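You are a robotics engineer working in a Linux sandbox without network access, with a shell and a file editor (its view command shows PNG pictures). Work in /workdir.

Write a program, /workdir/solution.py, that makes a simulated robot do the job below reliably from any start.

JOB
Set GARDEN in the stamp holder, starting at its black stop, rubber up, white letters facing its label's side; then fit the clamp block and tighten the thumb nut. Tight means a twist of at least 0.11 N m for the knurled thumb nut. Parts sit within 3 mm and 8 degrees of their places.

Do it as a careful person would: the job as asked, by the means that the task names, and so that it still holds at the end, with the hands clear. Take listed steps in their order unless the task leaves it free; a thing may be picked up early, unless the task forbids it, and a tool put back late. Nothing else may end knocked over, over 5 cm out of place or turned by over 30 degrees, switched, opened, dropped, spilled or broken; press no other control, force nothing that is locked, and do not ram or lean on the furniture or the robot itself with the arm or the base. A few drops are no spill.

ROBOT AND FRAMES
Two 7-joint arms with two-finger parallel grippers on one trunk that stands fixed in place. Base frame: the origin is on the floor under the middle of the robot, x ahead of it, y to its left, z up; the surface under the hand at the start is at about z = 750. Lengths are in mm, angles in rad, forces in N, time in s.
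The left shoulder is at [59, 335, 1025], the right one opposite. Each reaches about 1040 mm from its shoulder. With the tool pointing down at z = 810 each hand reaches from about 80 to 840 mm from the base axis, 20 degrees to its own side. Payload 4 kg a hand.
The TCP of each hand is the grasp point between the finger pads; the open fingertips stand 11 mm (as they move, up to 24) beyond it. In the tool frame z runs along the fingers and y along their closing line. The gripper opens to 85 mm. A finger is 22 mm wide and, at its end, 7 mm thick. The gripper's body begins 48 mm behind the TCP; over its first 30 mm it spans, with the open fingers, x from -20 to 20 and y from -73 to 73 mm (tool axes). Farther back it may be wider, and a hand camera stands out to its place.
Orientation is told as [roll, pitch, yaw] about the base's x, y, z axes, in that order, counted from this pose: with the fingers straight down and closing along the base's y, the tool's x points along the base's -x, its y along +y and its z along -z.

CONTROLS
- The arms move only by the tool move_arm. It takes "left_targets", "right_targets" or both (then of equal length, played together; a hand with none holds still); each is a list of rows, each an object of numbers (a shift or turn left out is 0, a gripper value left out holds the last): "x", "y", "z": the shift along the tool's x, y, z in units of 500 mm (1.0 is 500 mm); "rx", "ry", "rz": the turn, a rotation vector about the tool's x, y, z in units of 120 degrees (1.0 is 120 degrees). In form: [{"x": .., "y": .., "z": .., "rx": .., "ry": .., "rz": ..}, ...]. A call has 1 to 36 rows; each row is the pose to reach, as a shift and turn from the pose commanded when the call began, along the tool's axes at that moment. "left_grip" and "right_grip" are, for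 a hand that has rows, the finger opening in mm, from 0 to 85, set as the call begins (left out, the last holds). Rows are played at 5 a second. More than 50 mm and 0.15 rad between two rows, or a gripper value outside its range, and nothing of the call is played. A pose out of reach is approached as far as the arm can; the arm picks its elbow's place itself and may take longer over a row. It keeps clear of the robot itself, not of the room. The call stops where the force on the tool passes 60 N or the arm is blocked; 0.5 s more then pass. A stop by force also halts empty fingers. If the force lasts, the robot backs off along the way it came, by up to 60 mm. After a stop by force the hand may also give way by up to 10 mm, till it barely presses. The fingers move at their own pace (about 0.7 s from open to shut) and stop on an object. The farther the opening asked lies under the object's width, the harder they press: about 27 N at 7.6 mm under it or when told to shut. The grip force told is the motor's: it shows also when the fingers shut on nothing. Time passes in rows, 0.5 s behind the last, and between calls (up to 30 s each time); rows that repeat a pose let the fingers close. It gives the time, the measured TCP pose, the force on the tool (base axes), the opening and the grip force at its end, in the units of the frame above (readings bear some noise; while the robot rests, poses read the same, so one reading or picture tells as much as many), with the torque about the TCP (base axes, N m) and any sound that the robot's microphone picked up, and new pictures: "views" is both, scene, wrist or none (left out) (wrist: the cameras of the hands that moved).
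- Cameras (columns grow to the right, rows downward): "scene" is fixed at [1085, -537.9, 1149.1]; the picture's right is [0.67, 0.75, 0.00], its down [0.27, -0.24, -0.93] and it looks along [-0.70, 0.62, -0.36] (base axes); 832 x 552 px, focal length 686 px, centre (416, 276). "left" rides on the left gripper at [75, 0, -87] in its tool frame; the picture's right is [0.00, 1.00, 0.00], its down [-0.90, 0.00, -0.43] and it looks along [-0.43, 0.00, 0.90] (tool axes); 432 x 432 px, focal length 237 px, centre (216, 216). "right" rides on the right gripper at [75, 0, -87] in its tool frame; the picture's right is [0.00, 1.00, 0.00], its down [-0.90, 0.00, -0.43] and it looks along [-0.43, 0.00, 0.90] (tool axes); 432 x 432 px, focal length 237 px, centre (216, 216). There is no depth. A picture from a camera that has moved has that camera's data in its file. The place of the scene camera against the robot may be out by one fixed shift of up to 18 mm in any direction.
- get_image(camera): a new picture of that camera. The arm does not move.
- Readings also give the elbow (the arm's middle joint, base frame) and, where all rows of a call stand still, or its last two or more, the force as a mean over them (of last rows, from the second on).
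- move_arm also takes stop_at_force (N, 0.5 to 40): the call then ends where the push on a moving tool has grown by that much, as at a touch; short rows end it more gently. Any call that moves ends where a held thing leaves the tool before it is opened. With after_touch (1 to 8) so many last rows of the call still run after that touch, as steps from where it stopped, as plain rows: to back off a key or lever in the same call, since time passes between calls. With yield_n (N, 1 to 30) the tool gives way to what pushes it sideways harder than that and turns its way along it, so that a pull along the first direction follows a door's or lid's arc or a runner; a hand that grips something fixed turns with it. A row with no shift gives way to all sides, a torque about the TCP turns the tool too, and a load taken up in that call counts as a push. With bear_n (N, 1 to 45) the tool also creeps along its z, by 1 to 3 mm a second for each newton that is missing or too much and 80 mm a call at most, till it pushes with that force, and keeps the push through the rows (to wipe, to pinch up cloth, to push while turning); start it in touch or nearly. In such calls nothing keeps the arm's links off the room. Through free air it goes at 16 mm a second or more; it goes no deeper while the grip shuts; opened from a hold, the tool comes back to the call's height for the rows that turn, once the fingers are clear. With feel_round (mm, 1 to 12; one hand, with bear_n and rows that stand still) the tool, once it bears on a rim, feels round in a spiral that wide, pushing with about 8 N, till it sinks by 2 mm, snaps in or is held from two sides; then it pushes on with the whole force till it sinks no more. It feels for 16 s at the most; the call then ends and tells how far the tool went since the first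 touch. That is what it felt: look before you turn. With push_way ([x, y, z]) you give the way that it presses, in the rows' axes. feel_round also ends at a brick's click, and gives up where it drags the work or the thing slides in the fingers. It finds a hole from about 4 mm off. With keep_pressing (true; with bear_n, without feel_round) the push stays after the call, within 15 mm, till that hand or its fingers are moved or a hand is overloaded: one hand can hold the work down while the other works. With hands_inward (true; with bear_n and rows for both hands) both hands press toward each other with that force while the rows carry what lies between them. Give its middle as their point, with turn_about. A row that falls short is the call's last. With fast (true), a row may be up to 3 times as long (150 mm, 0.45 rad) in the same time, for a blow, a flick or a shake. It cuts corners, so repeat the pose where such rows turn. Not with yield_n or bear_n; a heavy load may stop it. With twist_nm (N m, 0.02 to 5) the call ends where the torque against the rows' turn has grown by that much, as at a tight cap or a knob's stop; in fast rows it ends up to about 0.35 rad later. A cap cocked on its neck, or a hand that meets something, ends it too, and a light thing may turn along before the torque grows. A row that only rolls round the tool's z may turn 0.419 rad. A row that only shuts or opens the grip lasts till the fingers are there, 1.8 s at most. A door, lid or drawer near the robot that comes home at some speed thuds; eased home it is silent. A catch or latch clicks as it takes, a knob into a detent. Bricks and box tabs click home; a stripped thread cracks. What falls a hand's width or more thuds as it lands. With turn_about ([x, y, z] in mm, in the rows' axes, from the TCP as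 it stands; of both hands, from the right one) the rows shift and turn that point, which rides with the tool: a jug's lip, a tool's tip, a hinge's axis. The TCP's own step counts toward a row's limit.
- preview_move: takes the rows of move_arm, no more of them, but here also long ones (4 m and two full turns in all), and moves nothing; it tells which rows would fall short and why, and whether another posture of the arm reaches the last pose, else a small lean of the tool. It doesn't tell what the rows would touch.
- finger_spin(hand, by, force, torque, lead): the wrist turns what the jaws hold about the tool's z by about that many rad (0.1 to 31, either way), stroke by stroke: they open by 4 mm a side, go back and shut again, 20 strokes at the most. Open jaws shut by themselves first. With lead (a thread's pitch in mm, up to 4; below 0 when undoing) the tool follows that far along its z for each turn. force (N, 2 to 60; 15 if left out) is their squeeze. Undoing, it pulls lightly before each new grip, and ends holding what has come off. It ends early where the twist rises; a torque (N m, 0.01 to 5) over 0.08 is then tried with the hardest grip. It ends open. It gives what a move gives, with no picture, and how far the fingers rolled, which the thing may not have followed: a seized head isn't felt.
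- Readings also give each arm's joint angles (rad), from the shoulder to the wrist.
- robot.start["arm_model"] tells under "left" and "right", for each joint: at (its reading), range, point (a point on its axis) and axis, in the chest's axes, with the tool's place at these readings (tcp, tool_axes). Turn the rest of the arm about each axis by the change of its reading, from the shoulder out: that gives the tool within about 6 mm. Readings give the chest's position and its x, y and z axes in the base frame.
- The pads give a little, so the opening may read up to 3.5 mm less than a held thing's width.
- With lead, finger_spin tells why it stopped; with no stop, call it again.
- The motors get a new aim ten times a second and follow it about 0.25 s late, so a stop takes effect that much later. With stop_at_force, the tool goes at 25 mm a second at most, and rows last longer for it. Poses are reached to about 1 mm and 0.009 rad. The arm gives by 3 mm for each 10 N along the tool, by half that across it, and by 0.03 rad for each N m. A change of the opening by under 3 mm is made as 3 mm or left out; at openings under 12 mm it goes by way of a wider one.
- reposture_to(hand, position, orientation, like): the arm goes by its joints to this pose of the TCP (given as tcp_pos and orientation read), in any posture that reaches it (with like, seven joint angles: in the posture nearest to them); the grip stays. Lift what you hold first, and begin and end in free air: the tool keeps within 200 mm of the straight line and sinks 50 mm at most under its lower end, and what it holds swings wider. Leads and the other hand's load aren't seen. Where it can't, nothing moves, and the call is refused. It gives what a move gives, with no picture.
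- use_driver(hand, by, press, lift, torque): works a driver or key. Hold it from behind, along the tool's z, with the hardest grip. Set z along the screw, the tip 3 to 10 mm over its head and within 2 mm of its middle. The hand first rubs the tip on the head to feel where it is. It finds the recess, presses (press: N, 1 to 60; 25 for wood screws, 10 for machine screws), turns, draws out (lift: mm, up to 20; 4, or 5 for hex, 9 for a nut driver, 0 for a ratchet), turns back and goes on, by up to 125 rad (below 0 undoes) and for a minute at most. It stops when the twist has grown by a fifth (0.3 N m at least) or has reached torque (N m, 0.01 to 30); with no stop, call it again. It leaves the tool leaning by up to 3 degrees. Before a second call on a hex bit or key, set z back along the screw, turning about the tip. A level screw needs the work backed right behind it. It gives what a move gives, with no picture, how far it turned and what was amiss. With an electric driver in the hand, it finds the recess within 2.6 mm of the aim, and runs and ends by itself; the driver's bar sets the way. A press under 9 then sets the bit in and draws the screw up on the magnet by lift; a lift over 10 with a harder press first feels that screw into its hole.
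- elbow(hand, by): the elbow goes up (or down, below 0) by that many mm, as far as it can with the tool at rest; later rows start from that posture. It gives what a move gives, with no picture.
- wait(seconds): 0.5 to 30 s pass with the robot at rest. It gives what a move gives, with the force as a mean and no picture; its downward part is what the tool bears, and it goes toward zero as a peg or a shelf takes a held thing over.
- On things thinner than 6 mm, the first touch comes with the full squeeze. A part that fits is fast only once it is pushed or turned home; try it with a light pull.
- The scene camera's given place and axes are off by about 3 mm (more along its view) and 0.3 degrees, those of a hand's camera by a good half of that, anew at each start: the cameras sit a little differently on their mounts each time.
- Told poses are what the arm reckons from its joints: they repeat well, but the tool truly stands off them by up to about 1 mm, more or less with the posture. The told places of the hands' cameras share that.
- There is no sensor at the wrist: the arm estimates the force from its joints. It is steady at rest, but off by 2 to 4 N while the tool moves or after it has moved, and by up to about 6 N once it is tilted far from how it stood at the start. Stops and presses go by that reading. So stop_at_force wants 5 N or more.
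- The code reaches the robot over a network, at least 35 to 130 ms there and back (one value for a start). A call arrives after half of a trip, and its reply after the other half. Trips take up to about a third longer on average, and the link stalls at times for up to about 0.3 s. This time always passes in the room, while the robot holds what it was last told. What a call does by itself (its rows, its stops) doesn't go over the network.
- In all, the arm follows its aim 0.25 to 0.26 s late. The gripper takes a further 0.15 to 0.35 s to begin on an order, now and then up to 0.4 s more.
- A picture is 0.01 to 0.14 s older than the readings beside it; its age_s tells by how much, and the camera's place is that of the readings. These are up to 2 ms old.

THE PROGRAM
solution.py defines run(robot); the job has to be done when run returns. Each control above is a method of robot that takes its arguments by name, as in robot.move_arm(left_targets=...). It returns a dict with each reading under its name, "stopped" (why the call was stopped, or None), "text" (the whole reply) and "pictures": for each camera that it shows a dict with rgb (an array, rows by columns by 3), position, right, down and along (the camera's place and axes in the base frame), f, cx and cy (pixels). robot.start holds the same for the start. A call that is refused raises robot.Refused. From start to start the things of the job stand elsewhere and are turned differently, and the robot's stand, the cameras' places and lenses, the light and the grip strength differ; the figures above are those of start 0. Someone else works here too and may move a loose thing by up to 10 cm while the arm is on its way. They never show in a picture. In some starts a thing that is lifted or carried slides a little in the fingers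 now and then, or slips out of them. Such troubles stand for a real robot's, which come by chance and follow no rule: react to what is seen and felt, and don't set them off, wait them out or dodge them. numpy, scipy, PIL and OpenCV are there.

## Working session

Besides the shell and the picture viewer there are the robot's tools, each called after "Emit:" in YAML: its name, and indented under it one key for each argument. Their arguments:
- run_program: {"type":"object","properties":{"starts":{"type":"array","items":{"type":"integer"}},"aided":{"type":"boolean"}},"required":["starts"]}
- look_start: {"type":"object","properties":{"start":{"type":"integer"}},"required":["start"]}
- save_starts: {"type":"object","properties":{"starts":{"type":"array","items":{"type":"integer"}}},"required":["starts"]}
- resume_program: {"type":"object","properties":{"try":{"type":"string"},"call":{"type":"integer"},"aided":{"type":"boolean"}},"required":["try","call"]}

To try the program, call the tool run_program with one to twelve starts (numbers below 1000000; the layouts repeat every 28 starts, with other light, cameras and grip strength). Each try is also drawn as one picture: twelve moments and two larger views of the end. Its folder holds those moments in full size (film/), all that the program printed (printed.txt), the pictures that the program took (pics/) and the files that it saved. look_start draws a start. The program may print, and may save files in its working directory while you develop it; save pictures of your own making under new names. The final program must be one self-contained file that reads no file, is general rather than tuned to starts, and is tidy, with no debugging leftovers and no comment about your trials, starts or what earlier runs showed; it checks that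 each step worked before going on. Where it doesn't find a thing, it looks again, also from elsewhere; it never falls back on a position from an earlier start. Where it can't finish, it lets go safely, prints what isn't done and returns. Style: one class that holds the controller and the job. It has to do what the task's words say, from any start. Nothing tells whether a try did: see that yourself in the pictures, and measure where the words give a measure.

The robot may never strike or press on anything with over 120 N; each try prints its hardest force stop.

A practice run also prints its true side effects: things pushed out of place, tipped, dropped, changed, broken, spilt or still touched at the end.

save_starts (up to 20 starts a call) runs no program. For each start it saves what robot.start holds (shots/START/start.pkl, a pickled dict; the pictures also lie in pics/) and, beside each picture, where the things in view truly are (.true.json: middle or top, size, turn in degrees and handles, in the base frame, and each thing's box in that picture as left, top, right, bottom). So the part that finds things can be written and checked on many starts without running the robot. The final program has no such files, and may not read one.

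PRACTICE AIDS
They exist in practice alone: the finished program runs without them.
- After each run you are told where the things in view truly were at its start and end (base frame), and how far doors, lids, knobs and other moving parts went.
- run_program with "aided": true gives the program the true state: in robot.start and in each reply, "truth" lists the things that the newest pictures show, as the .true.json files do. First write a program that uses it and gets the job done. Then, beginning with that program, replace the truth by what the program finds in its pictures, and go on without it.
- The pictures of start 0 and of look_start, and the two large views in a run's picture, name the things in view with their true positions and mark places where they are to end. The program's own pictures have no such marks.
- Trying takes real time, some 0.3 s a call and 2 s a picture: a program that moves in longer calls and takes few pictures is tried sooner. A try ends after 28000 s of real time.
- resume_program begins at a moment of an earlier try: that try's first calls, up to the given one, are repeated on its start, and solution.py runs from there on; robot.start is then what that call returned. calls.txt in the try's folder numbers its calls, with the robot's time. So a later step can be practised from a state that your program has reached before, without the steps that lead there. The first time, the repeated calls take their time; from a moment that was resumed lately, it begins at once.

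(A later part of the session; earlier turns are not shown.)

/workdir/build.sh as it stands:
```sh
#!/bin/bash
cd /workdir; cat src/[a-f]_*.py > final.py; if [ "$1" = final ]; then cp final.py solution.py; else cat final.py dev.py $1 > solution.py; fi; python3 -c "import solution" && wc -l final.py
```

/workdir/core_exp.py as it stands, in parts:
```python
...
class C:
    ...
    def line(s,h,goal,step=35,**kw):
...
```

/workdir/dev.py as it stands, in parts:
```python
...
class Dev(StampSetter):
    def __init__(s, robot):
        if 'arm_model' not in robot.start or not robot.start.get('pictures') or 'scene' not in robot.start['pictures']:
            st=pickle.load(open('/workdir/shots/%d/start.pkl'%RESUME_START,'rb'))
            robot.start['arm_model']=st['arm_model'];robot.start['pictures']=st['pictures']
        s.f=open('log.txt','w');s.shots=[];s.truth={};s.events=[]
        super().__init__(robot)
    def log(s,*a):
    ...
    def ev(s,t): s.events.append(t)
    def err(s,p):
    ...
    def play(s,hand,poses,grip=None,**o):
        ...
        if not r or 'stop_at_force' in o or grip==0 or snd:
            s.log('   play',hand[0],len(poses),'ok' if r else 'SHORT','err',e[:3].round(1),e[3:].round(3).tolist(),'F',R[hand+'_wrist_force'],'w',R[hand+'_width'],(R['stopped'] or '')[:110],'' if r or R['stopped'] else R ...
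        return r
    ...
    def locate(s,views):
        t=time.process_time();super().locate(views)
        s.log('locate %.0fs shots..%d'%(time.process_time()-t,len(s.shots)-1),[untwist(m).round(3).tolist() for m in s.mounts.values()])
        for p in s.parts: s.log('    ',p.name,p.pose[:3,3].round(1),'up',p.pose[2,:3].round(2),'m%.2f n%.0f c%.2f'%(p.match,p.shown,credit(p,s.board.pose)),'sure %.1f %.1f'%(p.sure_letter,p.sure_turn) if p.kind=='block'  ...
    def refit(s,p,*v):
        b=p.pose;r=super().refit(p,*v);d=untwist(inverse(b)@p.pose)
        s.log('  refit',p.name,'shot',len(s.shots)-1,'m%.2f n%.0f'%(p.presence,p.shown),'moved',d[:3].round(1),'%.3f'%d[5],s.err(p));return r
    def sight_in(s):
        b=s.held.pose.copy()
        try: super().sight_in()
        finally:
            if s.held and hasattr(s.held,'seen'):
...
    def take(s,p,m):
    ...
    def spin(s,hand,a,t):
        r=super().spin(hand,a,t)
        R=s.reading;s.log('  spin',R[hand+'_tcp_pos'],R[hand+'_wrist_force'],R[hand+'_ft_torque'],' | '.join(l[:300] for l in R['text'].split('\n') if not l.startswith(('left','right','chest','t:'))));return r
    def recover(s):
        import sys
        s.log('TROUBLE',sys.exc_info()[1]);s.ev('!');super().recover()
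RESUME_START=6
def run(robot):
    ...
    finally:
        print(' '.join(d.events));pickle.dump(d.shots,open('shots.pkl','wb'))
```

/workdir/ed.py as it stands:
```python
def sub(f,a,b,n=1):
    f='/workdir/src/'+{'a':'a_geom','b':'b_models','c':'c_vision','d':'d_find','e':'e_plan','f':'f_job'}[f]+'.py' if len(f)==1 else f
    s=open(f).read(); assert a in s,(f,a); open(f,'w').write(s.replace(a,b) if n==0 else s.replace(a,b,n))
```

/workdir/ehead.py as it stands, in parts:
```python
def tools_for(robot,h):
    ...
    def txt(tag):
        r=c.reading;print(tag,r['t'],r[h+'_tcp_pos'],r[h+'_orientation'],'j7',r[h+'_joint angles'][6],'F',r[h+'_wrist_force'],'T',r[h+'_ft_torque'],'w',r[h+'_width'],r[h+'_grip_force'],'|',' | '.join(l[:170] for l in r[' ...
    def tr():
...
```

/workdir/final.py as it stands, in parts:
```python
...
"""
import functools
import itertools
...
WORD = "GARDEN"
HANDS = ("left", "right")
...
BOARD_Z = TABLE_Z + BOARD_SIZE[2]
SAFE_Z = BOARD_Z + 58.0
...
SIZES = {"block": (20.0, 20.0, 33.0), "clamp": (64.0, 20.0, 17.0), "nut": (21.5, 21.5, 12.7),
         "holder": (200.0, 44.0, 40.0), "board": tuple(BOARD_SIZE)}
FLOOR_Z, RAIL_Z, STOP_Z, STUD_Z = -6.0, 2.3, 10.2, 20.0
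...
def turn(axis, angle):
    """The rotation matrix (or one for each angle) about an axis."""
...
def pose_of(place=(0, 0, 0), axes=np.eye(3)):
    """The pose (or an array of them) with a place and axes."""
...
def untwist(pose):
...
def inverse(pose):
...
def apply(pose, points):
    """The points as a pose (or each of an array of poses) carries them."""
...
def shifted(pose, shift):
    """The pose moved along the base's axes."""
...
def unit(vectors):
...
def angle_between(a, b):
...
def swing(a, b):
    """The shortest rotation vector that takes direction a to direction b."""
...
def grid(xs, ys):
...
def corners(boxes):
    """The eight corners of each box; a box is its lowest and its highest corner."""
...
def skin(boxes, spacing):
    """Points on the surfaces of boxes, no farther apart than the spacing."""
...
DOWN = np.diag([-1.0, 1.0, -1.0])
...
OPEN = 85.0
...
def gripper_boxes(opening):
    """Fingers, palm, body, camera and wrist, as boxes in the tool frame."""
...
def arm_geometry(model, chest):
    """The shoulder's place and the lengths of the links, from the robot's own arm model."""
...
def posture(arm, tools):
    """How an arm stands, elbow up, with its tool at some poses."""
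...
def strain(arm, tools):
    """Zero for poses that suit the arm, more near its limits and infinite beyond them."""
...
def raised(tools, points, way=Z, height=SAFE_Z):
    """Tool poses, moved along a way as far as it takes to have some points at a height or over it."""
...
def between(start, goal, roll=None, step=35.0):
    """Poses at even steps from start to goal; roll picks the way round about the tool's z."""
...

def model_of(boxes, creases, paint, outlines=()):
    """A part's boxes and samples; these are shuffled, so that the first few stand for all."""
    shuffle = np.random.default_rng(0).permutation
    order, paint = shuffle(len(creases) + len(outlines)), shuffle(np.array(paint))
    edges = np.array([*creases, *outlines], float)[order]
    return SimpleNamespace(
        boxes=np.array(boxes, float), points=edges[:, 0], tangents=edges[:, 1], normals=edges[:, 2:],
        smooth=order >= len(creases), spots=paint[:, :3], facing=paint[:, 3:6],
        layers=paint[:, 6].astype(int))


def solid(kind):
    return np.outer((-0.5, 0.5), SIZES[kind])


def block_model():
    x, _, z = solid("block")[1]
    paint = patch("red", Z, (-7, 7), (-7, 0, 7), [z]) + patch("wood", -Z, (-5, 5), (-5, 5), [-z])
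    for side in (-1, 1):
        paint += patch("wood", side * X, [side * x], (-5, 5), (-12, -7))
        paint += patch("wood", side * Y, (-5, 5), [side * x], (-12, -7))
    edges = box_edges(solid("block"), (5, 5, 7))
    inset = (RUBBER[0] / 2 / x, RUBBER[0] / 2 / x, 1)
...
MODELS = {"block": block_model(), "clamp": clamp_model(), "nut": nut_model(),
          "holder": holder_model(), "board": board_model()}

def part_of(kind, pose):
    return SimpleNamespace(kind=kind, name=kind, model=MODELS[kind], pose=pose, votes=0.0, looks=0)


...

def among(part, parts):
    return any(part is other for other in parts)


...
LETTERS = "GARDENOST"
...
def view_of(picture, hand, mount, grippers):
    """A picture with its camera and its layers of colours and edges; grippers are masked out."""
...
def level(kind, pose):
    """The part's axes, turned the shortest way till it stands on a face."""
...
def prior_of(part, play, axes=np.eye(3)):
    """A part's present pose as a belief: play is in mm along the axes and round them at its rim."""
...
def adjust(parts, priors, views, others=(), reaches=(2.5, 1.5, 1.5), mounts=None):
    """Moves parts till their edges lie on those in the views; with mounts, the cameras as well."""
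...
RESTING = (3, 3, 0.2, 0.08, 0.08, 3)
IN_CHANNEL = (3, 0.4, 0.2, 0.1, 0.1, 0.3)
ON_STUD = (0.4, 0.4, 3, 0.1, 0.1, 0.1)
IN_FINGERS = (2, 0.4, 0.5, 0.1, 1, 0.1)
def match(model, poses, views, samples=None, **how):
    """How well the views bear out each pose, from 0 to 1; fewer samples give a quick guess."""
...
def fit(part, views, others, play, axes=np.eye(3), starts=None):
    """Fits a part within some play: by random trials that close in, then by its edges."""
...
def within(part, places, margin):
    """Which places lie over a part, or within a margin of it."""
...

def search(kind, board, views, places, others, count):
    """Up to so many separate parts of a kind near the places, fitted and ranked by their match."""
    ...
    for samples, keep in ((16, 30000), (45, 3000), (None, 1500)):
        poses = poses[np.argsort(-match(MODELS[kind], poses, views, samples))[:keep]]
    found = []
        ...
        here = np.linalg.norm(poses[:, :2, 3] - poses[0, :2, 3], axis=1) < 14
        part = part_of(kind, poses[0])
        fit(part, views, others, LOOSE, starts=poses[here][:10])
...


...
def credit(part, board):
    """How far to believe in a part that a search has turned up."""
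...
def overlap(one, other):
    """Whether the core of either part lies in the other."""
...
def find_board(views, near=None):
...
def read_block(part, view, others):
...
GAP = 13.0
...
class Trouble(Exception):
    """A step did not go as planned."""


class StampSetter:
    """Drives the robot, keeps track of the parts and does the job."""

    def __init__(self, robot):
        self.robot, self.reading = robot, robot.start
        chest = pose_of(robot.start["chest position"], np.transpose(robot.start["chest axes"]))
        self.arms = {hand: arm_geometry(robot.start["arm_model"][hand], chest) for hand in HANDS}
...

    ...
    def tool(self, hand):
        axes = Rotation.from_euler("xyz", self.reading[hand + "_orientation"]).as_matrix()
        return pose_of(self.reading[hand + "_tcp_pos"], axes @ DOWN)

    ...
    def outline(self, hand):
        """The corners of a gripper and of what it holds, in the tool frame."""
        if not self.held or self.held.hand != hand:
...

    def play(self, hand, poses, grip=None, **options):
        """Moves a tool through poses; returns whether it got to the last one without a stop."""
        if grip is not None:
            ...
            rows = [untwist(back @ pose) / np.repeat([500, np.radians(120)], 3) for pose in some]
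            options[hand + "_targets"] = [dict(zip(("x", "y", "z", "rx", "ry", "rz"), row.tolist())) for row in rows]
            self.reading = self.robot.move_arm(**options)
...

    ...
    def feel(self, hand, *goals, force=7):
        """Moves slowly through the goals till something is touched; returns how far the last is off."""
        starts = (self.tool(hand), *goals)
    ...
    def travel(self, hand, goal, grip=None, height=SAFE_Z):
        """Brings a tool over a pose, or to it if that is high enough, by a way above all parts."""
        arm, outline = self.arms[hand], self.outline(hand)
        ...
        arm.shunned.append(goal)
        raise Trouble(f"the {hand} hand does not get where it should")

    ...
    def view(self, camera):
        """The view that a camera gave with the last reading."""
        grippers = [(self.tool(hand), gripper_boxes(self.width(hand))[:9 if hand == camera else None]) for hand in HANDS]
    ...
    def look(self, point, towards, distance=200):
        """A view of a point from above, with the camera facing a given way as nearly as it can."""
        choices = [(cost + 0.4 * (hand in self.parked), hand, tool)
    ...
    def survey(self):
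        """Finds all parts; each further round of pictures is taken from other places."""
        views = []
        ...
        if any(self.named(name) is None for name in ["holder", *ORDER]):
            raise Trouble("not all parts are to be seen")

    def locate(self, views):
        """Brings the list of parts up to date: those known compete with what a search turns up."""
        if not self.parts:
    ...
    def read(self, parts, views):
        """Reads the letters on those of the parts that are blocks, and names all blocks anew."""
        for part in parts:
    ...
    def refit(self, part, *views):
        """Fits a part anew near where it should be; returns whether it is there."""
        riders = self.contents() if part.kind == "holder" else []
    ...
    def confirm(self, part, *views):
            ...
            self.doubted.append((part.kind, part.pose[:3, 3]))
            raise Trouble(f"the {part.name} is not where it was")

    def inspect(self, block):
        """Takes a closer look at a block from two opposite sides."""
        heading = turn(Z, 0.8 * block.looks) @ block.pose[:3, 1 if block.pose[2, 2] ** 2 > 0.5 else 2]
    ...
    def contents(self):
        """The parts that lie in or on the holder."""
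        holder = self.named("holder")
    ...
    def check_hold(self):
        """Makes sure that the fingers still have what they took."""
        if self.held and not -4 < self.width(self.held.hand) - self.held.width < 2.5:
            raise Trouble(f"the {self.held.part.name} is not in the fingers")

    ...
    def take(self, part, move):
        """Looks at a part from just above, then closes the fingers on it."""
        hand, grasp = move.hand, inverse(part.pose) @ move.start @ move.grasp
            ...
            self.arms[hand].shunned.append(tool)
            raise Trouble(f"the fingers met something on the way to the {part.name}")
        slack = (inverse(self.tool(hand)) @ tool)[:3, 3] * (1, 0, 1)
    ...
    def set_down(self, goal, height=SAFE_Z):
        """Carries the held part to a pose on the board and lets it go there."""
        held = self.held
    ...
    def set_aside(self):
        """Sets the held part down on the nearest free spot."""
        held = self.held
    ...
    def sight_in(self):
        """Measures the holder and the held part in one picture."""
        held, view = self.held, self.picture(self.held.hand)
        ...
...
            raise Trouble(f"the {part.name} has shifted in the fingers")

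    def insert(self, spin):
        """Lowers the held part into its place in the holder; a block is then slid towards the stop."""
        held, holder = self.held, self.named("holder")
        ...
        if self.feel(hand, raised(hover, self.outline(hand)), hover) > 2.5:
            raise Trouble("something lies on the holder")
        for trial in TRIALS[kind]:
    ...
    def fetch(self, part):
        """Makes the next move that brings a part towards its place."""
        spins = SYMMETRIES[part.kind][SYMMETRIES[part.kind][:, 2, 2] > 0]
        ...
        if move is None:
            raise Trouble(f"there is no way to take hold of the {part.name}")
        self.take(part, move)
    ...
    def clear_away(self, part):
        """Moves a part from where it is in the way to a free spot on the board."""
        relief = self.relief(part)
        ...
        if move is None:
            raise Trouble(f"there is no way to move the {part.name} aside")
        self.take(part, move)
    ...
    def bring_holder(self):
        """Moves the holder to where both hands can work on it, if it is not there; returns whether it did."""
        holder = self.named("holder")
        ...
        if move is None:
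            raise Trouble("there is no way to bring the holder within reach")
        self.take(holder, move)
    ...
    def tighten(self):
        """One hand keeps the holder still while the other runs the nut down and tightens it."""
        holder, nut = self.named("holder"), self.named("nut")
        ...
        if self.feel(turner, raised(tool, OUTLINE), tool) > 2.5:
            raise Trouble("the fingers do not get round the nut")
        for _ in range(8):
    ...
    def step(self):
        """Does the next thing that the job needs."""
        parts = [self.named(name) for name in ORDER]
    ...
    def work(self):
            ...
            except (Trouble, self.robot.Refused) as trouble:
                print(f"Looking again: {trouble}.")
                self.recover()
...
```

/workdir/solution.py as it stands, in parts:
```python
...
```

```bash
cd /workdir; export OMP_NUM_THREADS=1; mkdir -p bak; cp -r src bak/src_016
python3 - <<'E'
from ed import *
sub('b','''def model_of(boxes, creases, paint, outlines=()):
    """A part's boxes and samples; these are shuffled, so that the first few stand for all."""
    shuffle = np.random.default_rng(0).permutation
    order, paint = shuffle(len(creases) + len(outlines)), shuffle(np.array(paint))
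    edges = np.array([*creases, *outlines], float)[order]
    return SimpleNamespace(
        boxes=np.array(boxes, float), points=edges[:, 0], tangents=edges[:, 1], normals=edges[:, 2:],
        smooth=order >= len(creases), spots=paint[:, :3], facing=paint[:, 3:6],
        layers=paint[:, 6].astype(int))
''','''def model_of(boxes, creases, paint, outlines=()):
    """A part's boxes and samples; these are shuffled, so that the first few stand for all."""
    shuffle = np.random.default_rng(0).permutation
    order, paint = shuffle(len(creases) + len(outlines)), shuffle(np.array(paint))
    edges = np.array([*creases, *outlines], float)[order]
    return SimpleNamespace(
        boxes=np.array(boxes, float), points=edges[:, 0], tangents=edges[:, 1], normals=edges[:, 2:],
        smooth=order >= len(creases), spots=paint[:, :3], facing=paint[:, 3:6],
        layers=paint[:, 6].astype(int))


def joined(models, places):
    """One model made of several, each shifted to its place."""
    boxes, creases, paint, outlines = [], [], [], []
    for model, place in zip(models, places):
        edges = np.concatenate([(model.points + place)[:, None], model.tangents[:, None], model.normals], 1)
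        boxes += list(model.boxes + place)
        creases += list(edges[~model.smooth])
        outlines += list(edges[model.smooth])
        paint += list(np.c_[model.spots + place, model.facing, model.layers])
    return model_of(boxes, creases, paint, outlines)
''')
s=open('src/b_models.py').read()
a=s.index('def part_of');b=s.index('def among')
s=s[:a]+'''def part_of(kind, pose, model=None):
    return SimpleNamespace(kind=kind, name=kind, model=model or MODELS[kind], pose=pose, votes=0.0, looks=0,
                           trusted=False)


'''+s[b:]
open('src/b_models.py','w').write(s)
sub('d','def search(kind, board, views, places, others, count):','def search(kind, model, board, views, places, others, count):')
sub('d','-match(MODELS[kind], poses, views, samples)','-match(model, poses, views, samples)')
sub('d','part = part_of(kind, poses[0])','part = part_of(kind, poses[0], model)')
E
cat > src/f_job.py <<'E'


# ---------------------------------------------------------------------------------------- the job

COUNTS = {"holder": 1, "block": len(LETTERS), "clamp": 1, "nut": 1}
# The least presence by which a part counts as being where it should be.
PRESENT = 0.34
# Over its place, the height at which a part meets the holder and the one that it is let go at.
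ENTRY = {"block": (RAIL_Z - FLOOR_Z, 0.3), "clamp": (STUD_Z - FLOOR_Z, 0.0), "nut": (9.0, 5.5)}
# A block goes in this far from its place, and is then slid a little farther than that.
SLIDE, OVERRUN = 6.0, 0.9
# The shifts along and across the holder, and the turns, that are tried till a part goes in.
TRIALS = {"block": ((0, 0, 0), (0, 0.6, 0), (0, -0.6, 0), (3, 1.2, 0), (3, -1.2, 0)),
          "clamp": ((0, 0, 0), (0.8, 0, 0), (-0.8, 0, 0), (0, 0.6, 0.012), (0, -0.6, -0.012), (1.6, 0, 0),
                    (-1.6, 0, 0)),
          "nut": ((0, 0, 0),)}
# The thread's pitch, the twist that the nut has to withstand and that of the last pull, in N m.
PITCH, TIGHT, LAST_PULL = 1.0, 0.15, 0.25
MOST_STEPS, MOST_TROUBLES = 90, 4


class Trouble(Exception):
    """A step did not go as planned."""


class StampSetter:
    """Drives the robot, keeps track of the parts and does the job."""

    def __init__(self, robot):
        self.robot, self.reading = robot, robot.start
        chest = pose_of(robot.start["chest position"], np.transpose(robot.start["chest axes"]))
        self.arms = {hand: arm_geometry(robot.start["arm_model"][hand], chest) for hand in HANDS}
        self.mounts = {hand: np.eye(4) for hand in HANDS}
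        self.board, self.held = find_board([self.view(camera) for camera in robot.start["pictures"]]), None
        self.parts, self.doubted, self.parked = [], [], set()
        self.surveys, self.checked, self.tight = 0, False, False

    # The arms.

    def tool(self, hand):
        axes = Rotation.from_euler("xyz", self.reading[hand + "_orientation"]).as_matrix()
        return pose_of(self.reading[hand + "_tcp_pos"], axes @ DOWN)

    def width(self, hand):
        return self.reading[hand + "_width"]

    def outline(self, hand):
        """The corners of a gripper and of what it holds, in the tool frame."""
        if not self.held or self.held.hand != hand:
            return OUTLINE
        return np.r_[OUTLINE, apply(self.held.pose, corners([solid(self.held.part.kind)])[0])]

    def play(self, hand, poses, grip=None, **options):
        """Moves a tool through poses; returns whether it got to the last one without a stop."""
        if grip is not None:
            options[hand + "_grip"] = float(grip)
        for some in np.array_split(poses, len(poses) // 21 + 1):
            back = inverse(self.tool(hand))
            rows = [untwist(back @ pose) / np.repeat([500, np.radians(120)], 3) for pose in some]
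            options[hand + "_targets"] = [dict(zip(("x", "y", "z", "rx", "ry", "rz"), row.tolist())) for row in rows]
            self.reading = self.robot.move_arm(**options)
            error = untwist(inverse(some[-1]) @ self.tool(hand))
            if self.reading["stopped"] or np.linalg.norm(error[:3]) > 5 or np.linalg.norm(error[3:]) > 0.04:
                return False
        return True

    def grip(self, hand, opening):
        self.play(hand, self.tool(hand)[None], opening)

    def feel(self, hand, *goals, force=7):
        """Moves slowly through the goals till something is touched; returns how far the last is off."""
        starts = (self.tool(hand), *goals)
        self.play(hand, np.concatenate([between(a, b, step=5) for a, b in zip(starts, goals)]), stop_at_force=force)
        self.check_hold()
        return np.linalg.norm(self.tool(hand)[:3, 3] - goals[-1][:3, 3])

    def rise(self, hand, way=Z, height=SAFE_Z):
        tool = self.tool(hand)
        goal = raised(tool, self.outline(hand), way, height)
        if goal[2, 3] > tool[2, 3] + 2:
            self.play(hand, between(tool, goal, step=14))
            self.check_hold()

    def travel(self, hand, goal, grip=None, height=SAFE_Z):
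        """Brings a tool over a pose, or to it if that is high enough, by a way above all parts."""
        arm, outline = self.arms[hand], self.outline(hand)
        self.parked.discard(hand)
        self.rise(hand, Z, height)
        for _ in range(3):
            roll = posture(arm, goal).roll - arm.roll_sign * self.reading[hand + "_joint angles"][6]
            there = self.play(hand, raised(between(self.tool(hand), goal, roll), outline, Z, height), grip)
            self.check_hold()
            if there:
                return
        arm.shunned.append(goal)
        raise Trouble(f"the {hand} hand does not get where it should")

    def park(self, hand):
        if hand not in self.parked:
            side = 1 if hand == "left" else -1
            self.travel(hand, pose_of((360, side * 540, 1000), turn(Z, side * 2.4) @ DOWN))
            self.parked.add(hand)

    def make_way(self, hand):
        self.park(HANDS[hand == "left"])

    def let_go(self, hand):
        """Opens the fingers if they grip, and draws them back along their own line."""
        if self.reading[hand + "_grip_force"] > 3:
            self.grip(hand, min(self.width(hand) + GAP, OPEN))
        self.rise(hand, -self.tool(hand)[:3, 2])

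    # Looking.

    def view(self, camera):
        """The view that a camera gave with the last reading."""
        grippers = [(self.tool(hand), gripper_boxes(self.width(hand))[:9 if hand == camera else None])
                    for hand in HANDS]
        return view_of(self.reading["pictures"][camera], camera, self.mounts.get(camera, np.eye(4)), grippers)

    def picture(self, hand):
        self.play(hand, self.tool(hand)[None], views="wrist")
        return self.view(hand)

    def look(self, point, towards, distance=200):
        """A view of a point from above, with the camera facing a given way as nearly as it can."""
        choices = [(cost + 0.4 * (hand in self.parked), hand, tool)
                   for hand, tools, costs in viewpoints(point, np.arctan2(towards[1], towards[0]), distance)
                   for tool, cost in zip(tools, costs + reach_costs(self.arms[hand], tools))]
        _, hand, tool = min(choices, key=lambda choice: choice[0])
        self.make_way(hand)
        self.travel(hand, tool, OPEN)
        return self.picture(hand)

    def survey(self):
        """Finds all parts; each further round of pictures is taken from other places."""
        views = []
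        for _ in range(3):
            board, across = self.board.pose, (80, 130, 40)[self.surveys % 3]
            places = grid(np.linspace(-290, 290, 5) if across == 80 else np.linspace(-350, 350, 6), (-across, across))
            points = apply(board, np.insert(places, 2, 16, 1))
            for k in np.argsort(-points[:, 1]):
                inward = -np.sign(places[k, 1]) * board[:3, 1]
                views.append(self.look(points[k], turn(Z, 0.7 * (self.surveys % 3) * (-1) ** k) @ inward))
            self.surveys += 1
            self.locate(views)
            if len(self.parts) == sum(COUNTS.values()):
                return
        if any(self.named(name) is None for name in ["holder", *ORDER]):
            raise Trouble("not all parts are to be seen")

    def locate(self, views):
        """Brings the list of parts up to date: those known compete with what a search turns up."""
        if not self.parts:
            self.board = find_board(views, self.board.pose)
            adjust([self.board], [prior_of(self.board, RESTING)], views, (), (8, 6, 4, 3, 2, 1.5), self.mounts)
        board, known, holder = self.board.pose, self.parts, self.named("holder")
        places = apply(board, np.insert(grid(np.arange(-420, 420, 3.5), np.arange(-240, 240, 3.5)), 2, 0, 1))[:, :2]
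        found = []
        for kind, count in COUNTS.items():
            former = [part for part in known if part.kind == kind]
            for part in former:
                self.refit(part, *views)
            model = self.assembly()[0] if kind == "holder" else MODELS[kind]
            for part in sorted(search(kind, model, board, views, places, found, count + 4) + former,
                               key=lambda part: -self.belief(part, former)):
                full = sum(other.kind == kind for other in found) == count
                if not full and self.belief(part, former) > 0.2 and not any(overlap(part, other) for other in found):
                    found.append(part)
            if kind == "holder":
                if holder and found:
                    self.shift(holder, found[0].pose)
                found = [holder] if holder else [part_of(kind, part.pose) for part in found]
            if kind == "block" and not known:
                things = [self.board, *found]
                adjust(things, [prior_of(thing, RESTING) for thing in things], views, (), (4, 3, 2, 1.5), self.mounts)
        self.parts = found
        self.read(found, views)

    def belief(self, part, former):
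        """How far to believe in a part, given where parts have been seen or missed before."""
        doubts = sum(kind == part.kind and np.linalg.norm(place - part.pose[:3, 3]) < 10
                     for kind, place in self.doubted)
        return credit(part, self.board.pose) + 0.05 * among(part, former) + 0.12 * part.trusted - 0.08 * doubts

    def read(self, parts, views):
        """Reads the letters on those of the parts that are blocks, and names all blocks anew."""
        for part in parts:
            if part.kind == "block":
                part.votes = 0.6 * part.votes + sum(read_block(part, view, self.parts) for view in views)
        blocks = [part for part in self.parts if part.kind == "block"]
        if blocks:
            name_blocks(blocks)

    def refit(self, part, *views):
        """Fits a part anew near where it should be; returns whether it is there."""
        model, members = self.assembly() if part.kind == "holder" else (part.model, [])
        trial, play, axes = part_of(part.kind, part.pose, model), RESTING, np.eye(3)
        if self.is_placed(part):
            play, axes = ON_STUD if part.kind == "nut" else IN_CHANNEL, self.named("holder").pose[:3, :3]
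        fit(trial, views, [other for other in self.parts if not among(other, [part, *members])], play, axes)
        if part.kind == "nut":
            trial.pose[:3, :3] = turn(swing(part.pose[:3, 2], trial.pose[:3, 2]), 1) @ part.pose[:3, :3]
        part.match, part.presence, part.shown = trial.match, trial.presence, trial.shown
        if part.presence >= PRESENT:
            self.shift(part, trial.pose)
        return part.presence >= PRESENT

    def confirm(self, part, *views):
        if not self.refit(part, *views):
            self.doubted.append((part.kind, part.pose[:3, 3]))
            raise Trouble(f"the {part.name} is not where it was")

    def inspect(self, block):
        """Takes a closer look at a block from two opposite sides."""
        heading = turn(Z, 0.8 * block.looks) @ block.pose[:3, 1 if block.pose[2, 2] ** 2 > 0.5 else 2]
        block.looks += 1
        views = [self.look(block.pose[:3, 3] - 45 * unit(way), way, 160) for way in (heading, -heading)]
        self.confirm(block, *views)
        self.read([block], views)

    def proofread(self):
        """Looks at the holder from its label's side, to check each part in it and each letter."""
        holder, parts = self.named("holder"), self.seated()
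        views = [self.look(apply(holder.pose, np.array([x, -50, STUD_Z])), holder.pose[:3, 1], 160) for x in (-50, 30)]
        for part in (holder, *parts):
            self.confirm(part, *views)
        self.read(parts, views)
        self.checked = True

    # What is where.

    def named(self, name):
        return next((part for part in self.parts if part.name == name), None)

    def contents(self):
        """The parts that lie in or on the holder."""
        holder = self.named("holder")
        return [part for part in self.parts if holder and part is not holder
                and not (self.held and part is self.held.part) and within(holder, part.pose[:3, 3], 0)]

    def is_placed(self, part):
        """Whether a part is at its place in the holder; the nut may be anywhere along the stud."""
        if not among(part, self.contents()) or part.name not in ORDER:
            return False
        error = inverse(self.named("holder").pose @ place_of(part.name)) @ part.pose
        if part.kind == "nut":
            return np.hypot(*error[:2, 3]) < 5 and -4 < error[2, 3] < 11
        square = np.abs(error[:3, :3] - SYMMETRIES[part.kind][:, :3, :3]).max((1, 2)).min() < 0.14
        return square and (np.abs(error[:3, 3]) < (3, 2.2, 2.5)).all()

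    def seated(self):
        """The parts that are at their places, from the stop up to the first that is not."""
        return list(itertools.takewhile(self.is_placed, map(self.named, ORDER)))

    def assembly(self):
        """The model of the holder with the blocks and the clamp that are set, and those parts."""
        members = [part for part in self.seated() if part.kind != "nut"]
        return joined([MODELS["holder"], *(part.model for part in members)],
                      [0 * Z, *(place_of(part.name)[:3, 3] for part in members)]), members

    def shift(self, part, pose):
        """Notes a part's new pose; what lies in the holder goes with it."""
        motion = pose @ inverse(part.pose)
        for moved in (part, *(self.contents() if part.kind == "holder" else ())):
            moved.pose = motion @ moved.pose

    def relief(self, *left_out):
        return relief_of(self.board.pose, [part for part in self.parts if not among(part, left_out)])

    # Handling the parts.

    def check_hold(self):
        """Makes sure that the fingers still have what they took."""
        if self.held and not -4 < self.width(self.held.hand) - self.held.width < 2.5:
            raise Trouble(f"the {self.held.part.name} is not in the fingers")

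    def carry_along(self):
        self.shift(self.held.part, self.tool(self.held.hand) @ self.held.pose)

    def take(self, part, move):
        """Looks at a part from just above, then closes the fingers on it."""
        hand, grasp = move.hand, inverse(part.pose) @ move.start @ move.grasp
        back = -(part.pose @ grasp)[:3, 2]
        self.make_way(hand)
        self.travel(hand, raised(part.pose @ grasp, OUTLINE, back), move.width + GAP)
        view = self.picture(hand)
        if among(part, self.contents()):
            self.confirm(self.named("holder"), view)
        self.confirm(part, view)
        tool = part.pose @ grasp
        if self.feel(hand, raised(tool, OUTLINE, back), tool, force=8) > 2.5:
            self.arms[hand].shunned.append(tool)
            raise Trouble(f"the fingers met something on the way to the {part.name}")
        slack = (inverse(self.tool(hand)) @ tool)[:3, 3] * (1, 0, 1)
        self.grip(hand, 0)
        self.held = SimpleNamespace(hand=hand, part=part, width=move.width, origin=move.start,
                                    pose=shifted(inverse(move.grasp), slack))
        part.pose, part.trusted = part.pose @ grasp @ inverse(move.grasp), False
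        self.check_hold()

    def release(self):
        self.carry_along()
        hand, self.held = self.held.hand, None
        self.let_go(hand)

    def set_down(self, goal, height=SAFE_Z):
        """Carries the held part to a pose on the board and lets it go there."""
        held, part = self.held, self.held.part
        tool = goal @ inverse(held.pose)
        self.travel(held.hand, tool, height=height)
        if self.feel(held.hand, raised(tool, self.outline(held.hand), Z, height), shifted(tool, 0.2 * Z)) > 7:
            self.arms[held.hand].shunned.append(tool)
            raise Trouble(f"something is in the way of the {part.name}")
        self.release()
        self.shift(part, pose_of((*part.pose[:2, 3], goal[2, 3]), level(part.kind, part.pose)))

    def set_aside(self):
        """Sets the held part down on the nearest free spot."""
        held = self.held
        if held.part.kind == "holder":
            return self.set_down(held.origin)
        relief, grasp = self.relief(held.part), inverse(held.pose)
        rests = resting_poses(held.part.kind, relief)
        only = SimpleNamespace(poses=grasp[None], widths=np.array([held.width]))
        costs = grasp_costs(self.arms, relief, only, rests)[:, HANDS.index(held.hand), 0]
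        way = inverse(self.tool(held.hand)) @ rests @ grasp
        costs += np.linalg.norm(way[:, :3, 3], axis=1) / 150 + (3 - np.trace(way[:, :3, :3], axis1=1, axis2=2)) / 8
        self.set_down(rests[costs.argmin()] if np.isfinite(costs).any() else held.origin)

    def sight_in(self):
        """Measures the holder and the held part in one picture."""
        held, view = self.held, self.picture(self.held.hand)
        tool, part = self.tool(held.hand), held.part
        self.check_hold()
        self.carry_along()
        self.confirm(self.named("holder"), view)
        fit(part, [view], self.parts, IN_FINGERS, tool[:3, :3])
        seen = inverse(tool) @ part.pose
        slip = np.linalg.norm((seen - held.pose)[:3, 3]), angle_between(seen[:3, 2], held.pose[:3, 2])
        held.pose = pose_of(seen[:3, 3], held.pose[:3, :3])
        if part.presence < PRESENT or slip[0] > 2.5 or slip[1] > 0.07:
            raise Trouble(f"the {part.name} has shifted in the fingers")

    def insert(self, spin):
        """Lowers the held part into its place in the holder; a block is then slid towards the stop."""
        held, holder = self.held, self.named("holder")
        hand, part = held.hand, held.part
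        meeting, rest = ENTRY[part.kind]

        def tool_at(x, y, angle, z):
            shift = pose_of((x + SLIDE * (part.kind == "block"), y, z), turn(Z, angle))
            return holder.pose @ place_of(part.name) @ shift @ spin @ inverse(held.pose)

        over = raised(tool_at(0, 0, 0, rest), self.outline(hand))
        aside = over @ pose_of(-(solid(part.kind)[1, 0] + 22) * X)
        self.travel(hand, aside if np.isfinite(strain(self.arms[hand], aside)) else over)
        self.sight_in()
        self.travel(hand, tool_at(0, 0, 0, rest))
        if self.feel(hand, tool_at(0, 0, 0, meeting + 2.5)) > 2.5:
            raise Trouble("something lies on the holder")
        for trial in TRIALS[part.kind]:
            self.sight_in()
            if self.feel(hand, tool_at(*trial, meeting + 2.5), tool_at(*trial, rest)) < 4:
                break
            self.play(hand, between(self.tool(hand), tool_at(*trial, meeting + 5), step=14))
            self.feel(hand, tool_at(*trial, meeting + 2.5))
        else:
            raise Trouble(f"the {part.name} does not go in")
        if part.kind == "block":
            self.feel(hand, shifted(self.tool(hand), -(SLIDE + trial[0] + OVERRUN) * holder.pose[:3, 0]))
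        if part.kind == "nut":
            self.spin(hand, 7, 0.05)
        self.release()
        part.pose, self.checked = holder.pose @ place_of(part.name) @ pose_of(rest * Z) @ spin, False
        view = self.picture(hand)
        self.confirm(holder, view)
        self.confirm(part, view)
        part.trusted = self.is_placed(part)

    def spin(self, hand, angle, torque):
        """Turns the nut on; returns whether it withstood the torque."""
        self.reading = self.robot.finger_spin(hand=hand, by=angle, force=15, torque=torque, lead=PITCH)
        return "rose to the torque" in (self.reading["stopped"] or "")

    # The steps of the job.

    def fetch(self, part):
        """Makes the next move that brings a part towards its place."""
        spins = SYMMETRIES[part.kind][SYMMETRIES[part.kind][:, 2, 2] > 0]
        place = self.named("holder").pose @ place_of(part.name)
        move = plan_move(self.arms, self.relief(part), part, place @ spins,
                         seating_costs(self.arms, part.kind, place @ spins))
        if move is None:
            raise Trouble(f"there is no way to take hold of the {part.name}")
        self.take(part, move)
        if move.last:
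            self.insert(inverse(place) @ move.end)
        else:
            self.set_down(move.end)

    def clear_away(self, part):
        """Moves a part from where it is in the way to a free spot on the board."""
        relief = self.relief(part)
        rests = resting_poses(part.kind, self.relief())
        costs = np.linalg.norm(rests[:, :3, 3] - part.pose[:3, 3], axis=1) / 300 + 1 - rests[:, 2, 2]
        move = plan_move(self.arms, relief, part, rests,
                         grasp_costs(self.arms, relief, GRASPS[part.kind], rests) + costs[:, None, None])
        if move is None:
            raise Trouble(f"there is no way to move the {part.name} aside")
        self.take(part, move)
        self.set_down(move.end)

    def bring_holder(self):
        """Moves the holder to where both hands can work on it, if it is not there; returns whether it did."""
        holder = self.named("holder")
        relief = self.relief(holder, *self.contents())
        lasting = self.relief(holder, *map(self.named, ORDER))
        here = holder.pose[None]
        if np.isfinite(work_costs(self.arms, relief, here, 22) + tightening_costs(self.arms, lasting, here, 22).min()):
            return False
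        goals, costs = work_poses(self.arms, relief, lasting, holder)
        move = plan_move(self.arms, relief, holder, goals,
                         grasp_costs(self.arms, relief, GRASPS["holder"], goals) + costs[:, None, None])
        if move is None:
            raise Trouble("there is no way to bring the holder within reach")
        self.take(holder, move)
        low = max(BOARD_Z, holder.pose[2, 3] - STUD_Z) + 9
        way = raised(between(self.tool(move.hand), move.end @ move.grasp, step=8), self.outline(move.hand), Z, low)
        points = np.r_[(*gripper_skin(move.width), apply(self.held.pose, skin([solid("holder")], 12)))]
        self.set_down(move.end, low if headroom(relief.wide, way, points).min() > 2 else SAFE_Z)
        self.confirm(holder, self.picture(move.hand))
        return True

    def tighten(self):
        """One hand keeps the holder still while the other runs the nut down and tightens it."""
        holder, nut = self.named("holder"), self.named("nut")
        costs = tightening_costs(self.arms, self.relief(holder, *self.contents()), holder.pose[None], 16)[0]
        k, grasp = np.unravel_index(costs.argmin(), costs.shape)
        helper, turner = HANDS[k], HANDS[1 - k]
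        self.take(holder, SimpleNamespace(hand=helper, start=holder.pose, grasp=STEADYING.poses[grasp],
                                          width=STEADYING.widths[grasp]))
        self.held = None
        tools = holder.pose @ TURNING @ SYMMETRIES["nut"][:24]
        seat = inverse(holder.pose) @ tools[np.abs(posture(self.arms[turner], tools).roll).argmin()]
        self.travel(turner, holder.pose @ seat, SIZES["nut"][0] + GAP)
        view = self.picture(turner)
        self.confirm(holder, view)
        self.confirm(nut, view)
        tool = shifted(holder.pose @ seat, 1.5 * Z)
        if self.feel(turner, raised(tool, OUTLINE), tool) > 2.5:
            raise Trouble("the fingers do not get round the nut")
        stops = 0
        for _ in range(10):
            stops = stops + 1 if self.spin(turner, 1 if stops else 10, TIGHT) else 0
            if stops == 2:
                self.spin(turner, 0.8, LAST_PULL)
                break
            now = self.tool(turner)
            self.feel(turner, pose_of(tool[:3, 3], turn(swing(now[:3, 2], -Z), 1) @ now[:3, :3]))
        else:
            raise Trouble("the nut does not get tight")
        nut.pose, self.tight, self.checked = holder.pose @ place_of("nut"), True, False
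        self.let_go(turner)
        self.park(turner)
        self.let_go(helper)

    def step(self):
        """Does the next thing that the job needs."""
        seated = self.seated()
        if self.tight or (len(seated) == len(WORD) and not self.checked):
            return self.proofread()
        if self.bring_holder():
            return
        if self.is_placed(self.named("nut")):
            return self.tighten()
        part = self.named(ORDER[len(seated)])
        strays = [other for other in self.contents() if not among(other, [*seated, part])]
        if strays:
            back = inverse(self.named("holder").pose)
            return self.clear_away(max(strays, key=lambda stray: (back @ stray.pose)[[0, 2], 3] @ (1, 4)))
        if part.kind == "block" and part.looks < 2 and min(part.sure_letter, part.sure_turn) < 1:
            return self.inspect(part)
        self.fetch(part)

    def free_hands(self):
        """Sets down what is held and lifts both hands clear of the work."""
        for _ in range(3):
            if self.held and self.width(self.held.hand) > 5:
                self.held.width = self.width(self.held.hand)
                with contextlib.suppress(Trouble, self.robot.Refused):
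                    self.set_aside()
        self.held = None
        for hand in HANDS:
            self.let_go(hand)

    def report(self):
        left = [f"the {name} is not in its place" for name in ORDER if not self.is_placed(self.named(name))]
        left += ["the nut is not tight"] * (not self.tight) + ["the work is not checked"] * (not self.checked)
        print("Not done: " + "; ".join(left) + "." if left else f"{WORD} is set and clamped, and the nut is tight.")

    def work(self):
        lost, troubles = True, 0
        for _ in range(MOST_STEPS):
            try:
                if lost:
                    self.survey()
                    lost = False
                self.step()
            except (Trouble, ValueError, self.robot.Refused) as trouble:
                print(f"Looking again: {trouble}.")
                self.free_hands()
                lost, troubles = True, troubles + 1
            if (self.tight and self.checked) or troubles >= MOST_TROUBLES:
                break
        for hand in HANDS:
            with contextlib.suppress(Trouble):
                self.park(hand)
        self.report()


def run(robot):
    StampSetter(robot).work()
E
python3 - <<'E'
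from ed import *
sub('a','import functools','import contextlib\nimport functools')
sub('dev.py','''        b=s.held.pose.copy()
        try: super().sight_in()
        finally:
            if s.held and hasattr(s.held,'seen'):
                p=s.held.part;s.log('  inhand',p.name,'m%.2f n%.0f'%(p.presence,p.shown),'shift',(s.held.seen-b)[:3,3].round(2),'rot',untwist(s.held.seen@inverse(b))[3:].round(3).tolist(),'w',s.width(s.held.hand))''',
'''        b=s.held.pose.copy()
        try: super().sight_in()
        finally:
            p=s.held.part;seen=inverse(s.tool(s.held.hand))@p.pose
            s.log('  inhand',p.name,'m%.2f n%.0f'%(p.presence,p.shown),'shift',(seen-b)[:3,3].round(2),'rot',untwist(seen@inverse(b))[3:].round(3).tolist(),'w',s.width(s.held.hand),s.err(p))''')
sub('dev.py','''    def recover(s):
        import sys
        s.log('TROUBLE',sys.exc_info()[1]);s.ev('!');super().recover()''','''    def free_hands(s):
        import sys
        e=sys.exc_info()[1];s.log('TROUBLE',e,'' if isinstance(e,Trouble) else traceback.format_exc());s.ev('!');super().free_hands()
    def proofread(s):
        s.log('PROOF');super().proofread();s.log('   ->',[(p.name,round(p.sure_letter,1),round(p.sure_turn,1)) for p in s.seated() if p.kind=='block'])''')
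sub('dev.py','''        t=time.process_time();super().locate(views)''','''        t=time.process_time();s.quiet=True;super().locate(views);s.quiet=False''')
sub('dev.py','''        s.log('  refit',p.name''','''        if not s.quiet: s.log('  refit',p.name''')
sub('dev.py',''',s.err(p));return r''',''',s.err(p))
        return r''')
sub('dev.py',"s.events=[]","s.events=[];s.quiet=False")
sub('dev.py',"'m%.2f n%.0f c%.2f'%(p.match,p.shown,credit(p,s.board.pose))","'m%.2f n%.0f c%.2f'%(p.match,p.shown,credit(p,s.board.pose)) if hasattr(p,'match') else ''")
sub('dev.py',"print(' '.join(d.events));","print(' '.join(d.events));d.log('END',' '.join(d.events));")
E
./build.sh; python3 -m pyflakes final.py 2>/dev/null | head
```

```text
1600 final.py
```

```bash
cd /workdir; export OMP_NUM_THREADS=1
python3 - <<'E'
from ed import *
sub('f','''            if kind == "holder":
                if holder and found:
                    self.shift(holder, found[0].pose)
                found = [holder] if holder else [part_of(kind, part.pose) for part in found]
''','''            if kind == "holder" and holder:
                self.shift(holder, (found or former)[0].pose)
                found = [holder]
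''')
sub('f','''        self.grip(hand, 0)
        self.held = ''','''        self.grip(hand, 0)
        if not -4 < self.width(hand) - move.width < 2.5:
            raise Trouble(f"the fingers did not get the {part.name}")
        self.held = ''')
sub('f','''inverse(move.grasp), False
        self.check_hold()
''','''inverse(move.grasp), False
''')
sub('f','except (Trouble, ValueError, self.robot.Refused) as trouble','except Exception as trouble')
E
./build.sh
cat > sumr.py <<'E'
import sys,glob,re
for f in sorted(glob.glob(f'/workdir/runs/{sys.argv[1]}_*/log.txt')):
    L=open(f).read().split('\n');print('==',f.split('/')[-2],L[-2][:150])
    ms=[float(m) for l in L for m in re.findall(r'(?:refit|inhand) .*? m(\d\.\d\d)',l)]
    for i,l in enumerate(L):
        m=re.search(r'(refit|inhand) .*? m(\d\.\d\d)',l)
        sh=re.search(r'shift \[(.*?)\] rot \[(.*?)\]',l)
        if 'TROUBLE' in l or 'SHORT' in l or 'INSPECT' in l or 'sound' in l or (m and float(m[2])<.42) or (sh and (max(abs(float(x)) for x in sh[1].split())>1.6 or max(abs(float(x)) for x in sh[2].split(','))>.045)):
            print(re.sub(r' +',' ',re.sub(r'stopped in row.*changed by as much.*','(force)',l))[:190])
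    print('   spins:',' '.join(re.search(r'rolled: ([\d.]+)',l)[1][:4]+('T' if 'torque asked' in l else '?' if 'stopped' in l else '') for l in L if ' spin ' in l and 'rolled' in l))
E
```

```text
1600 final.py
```

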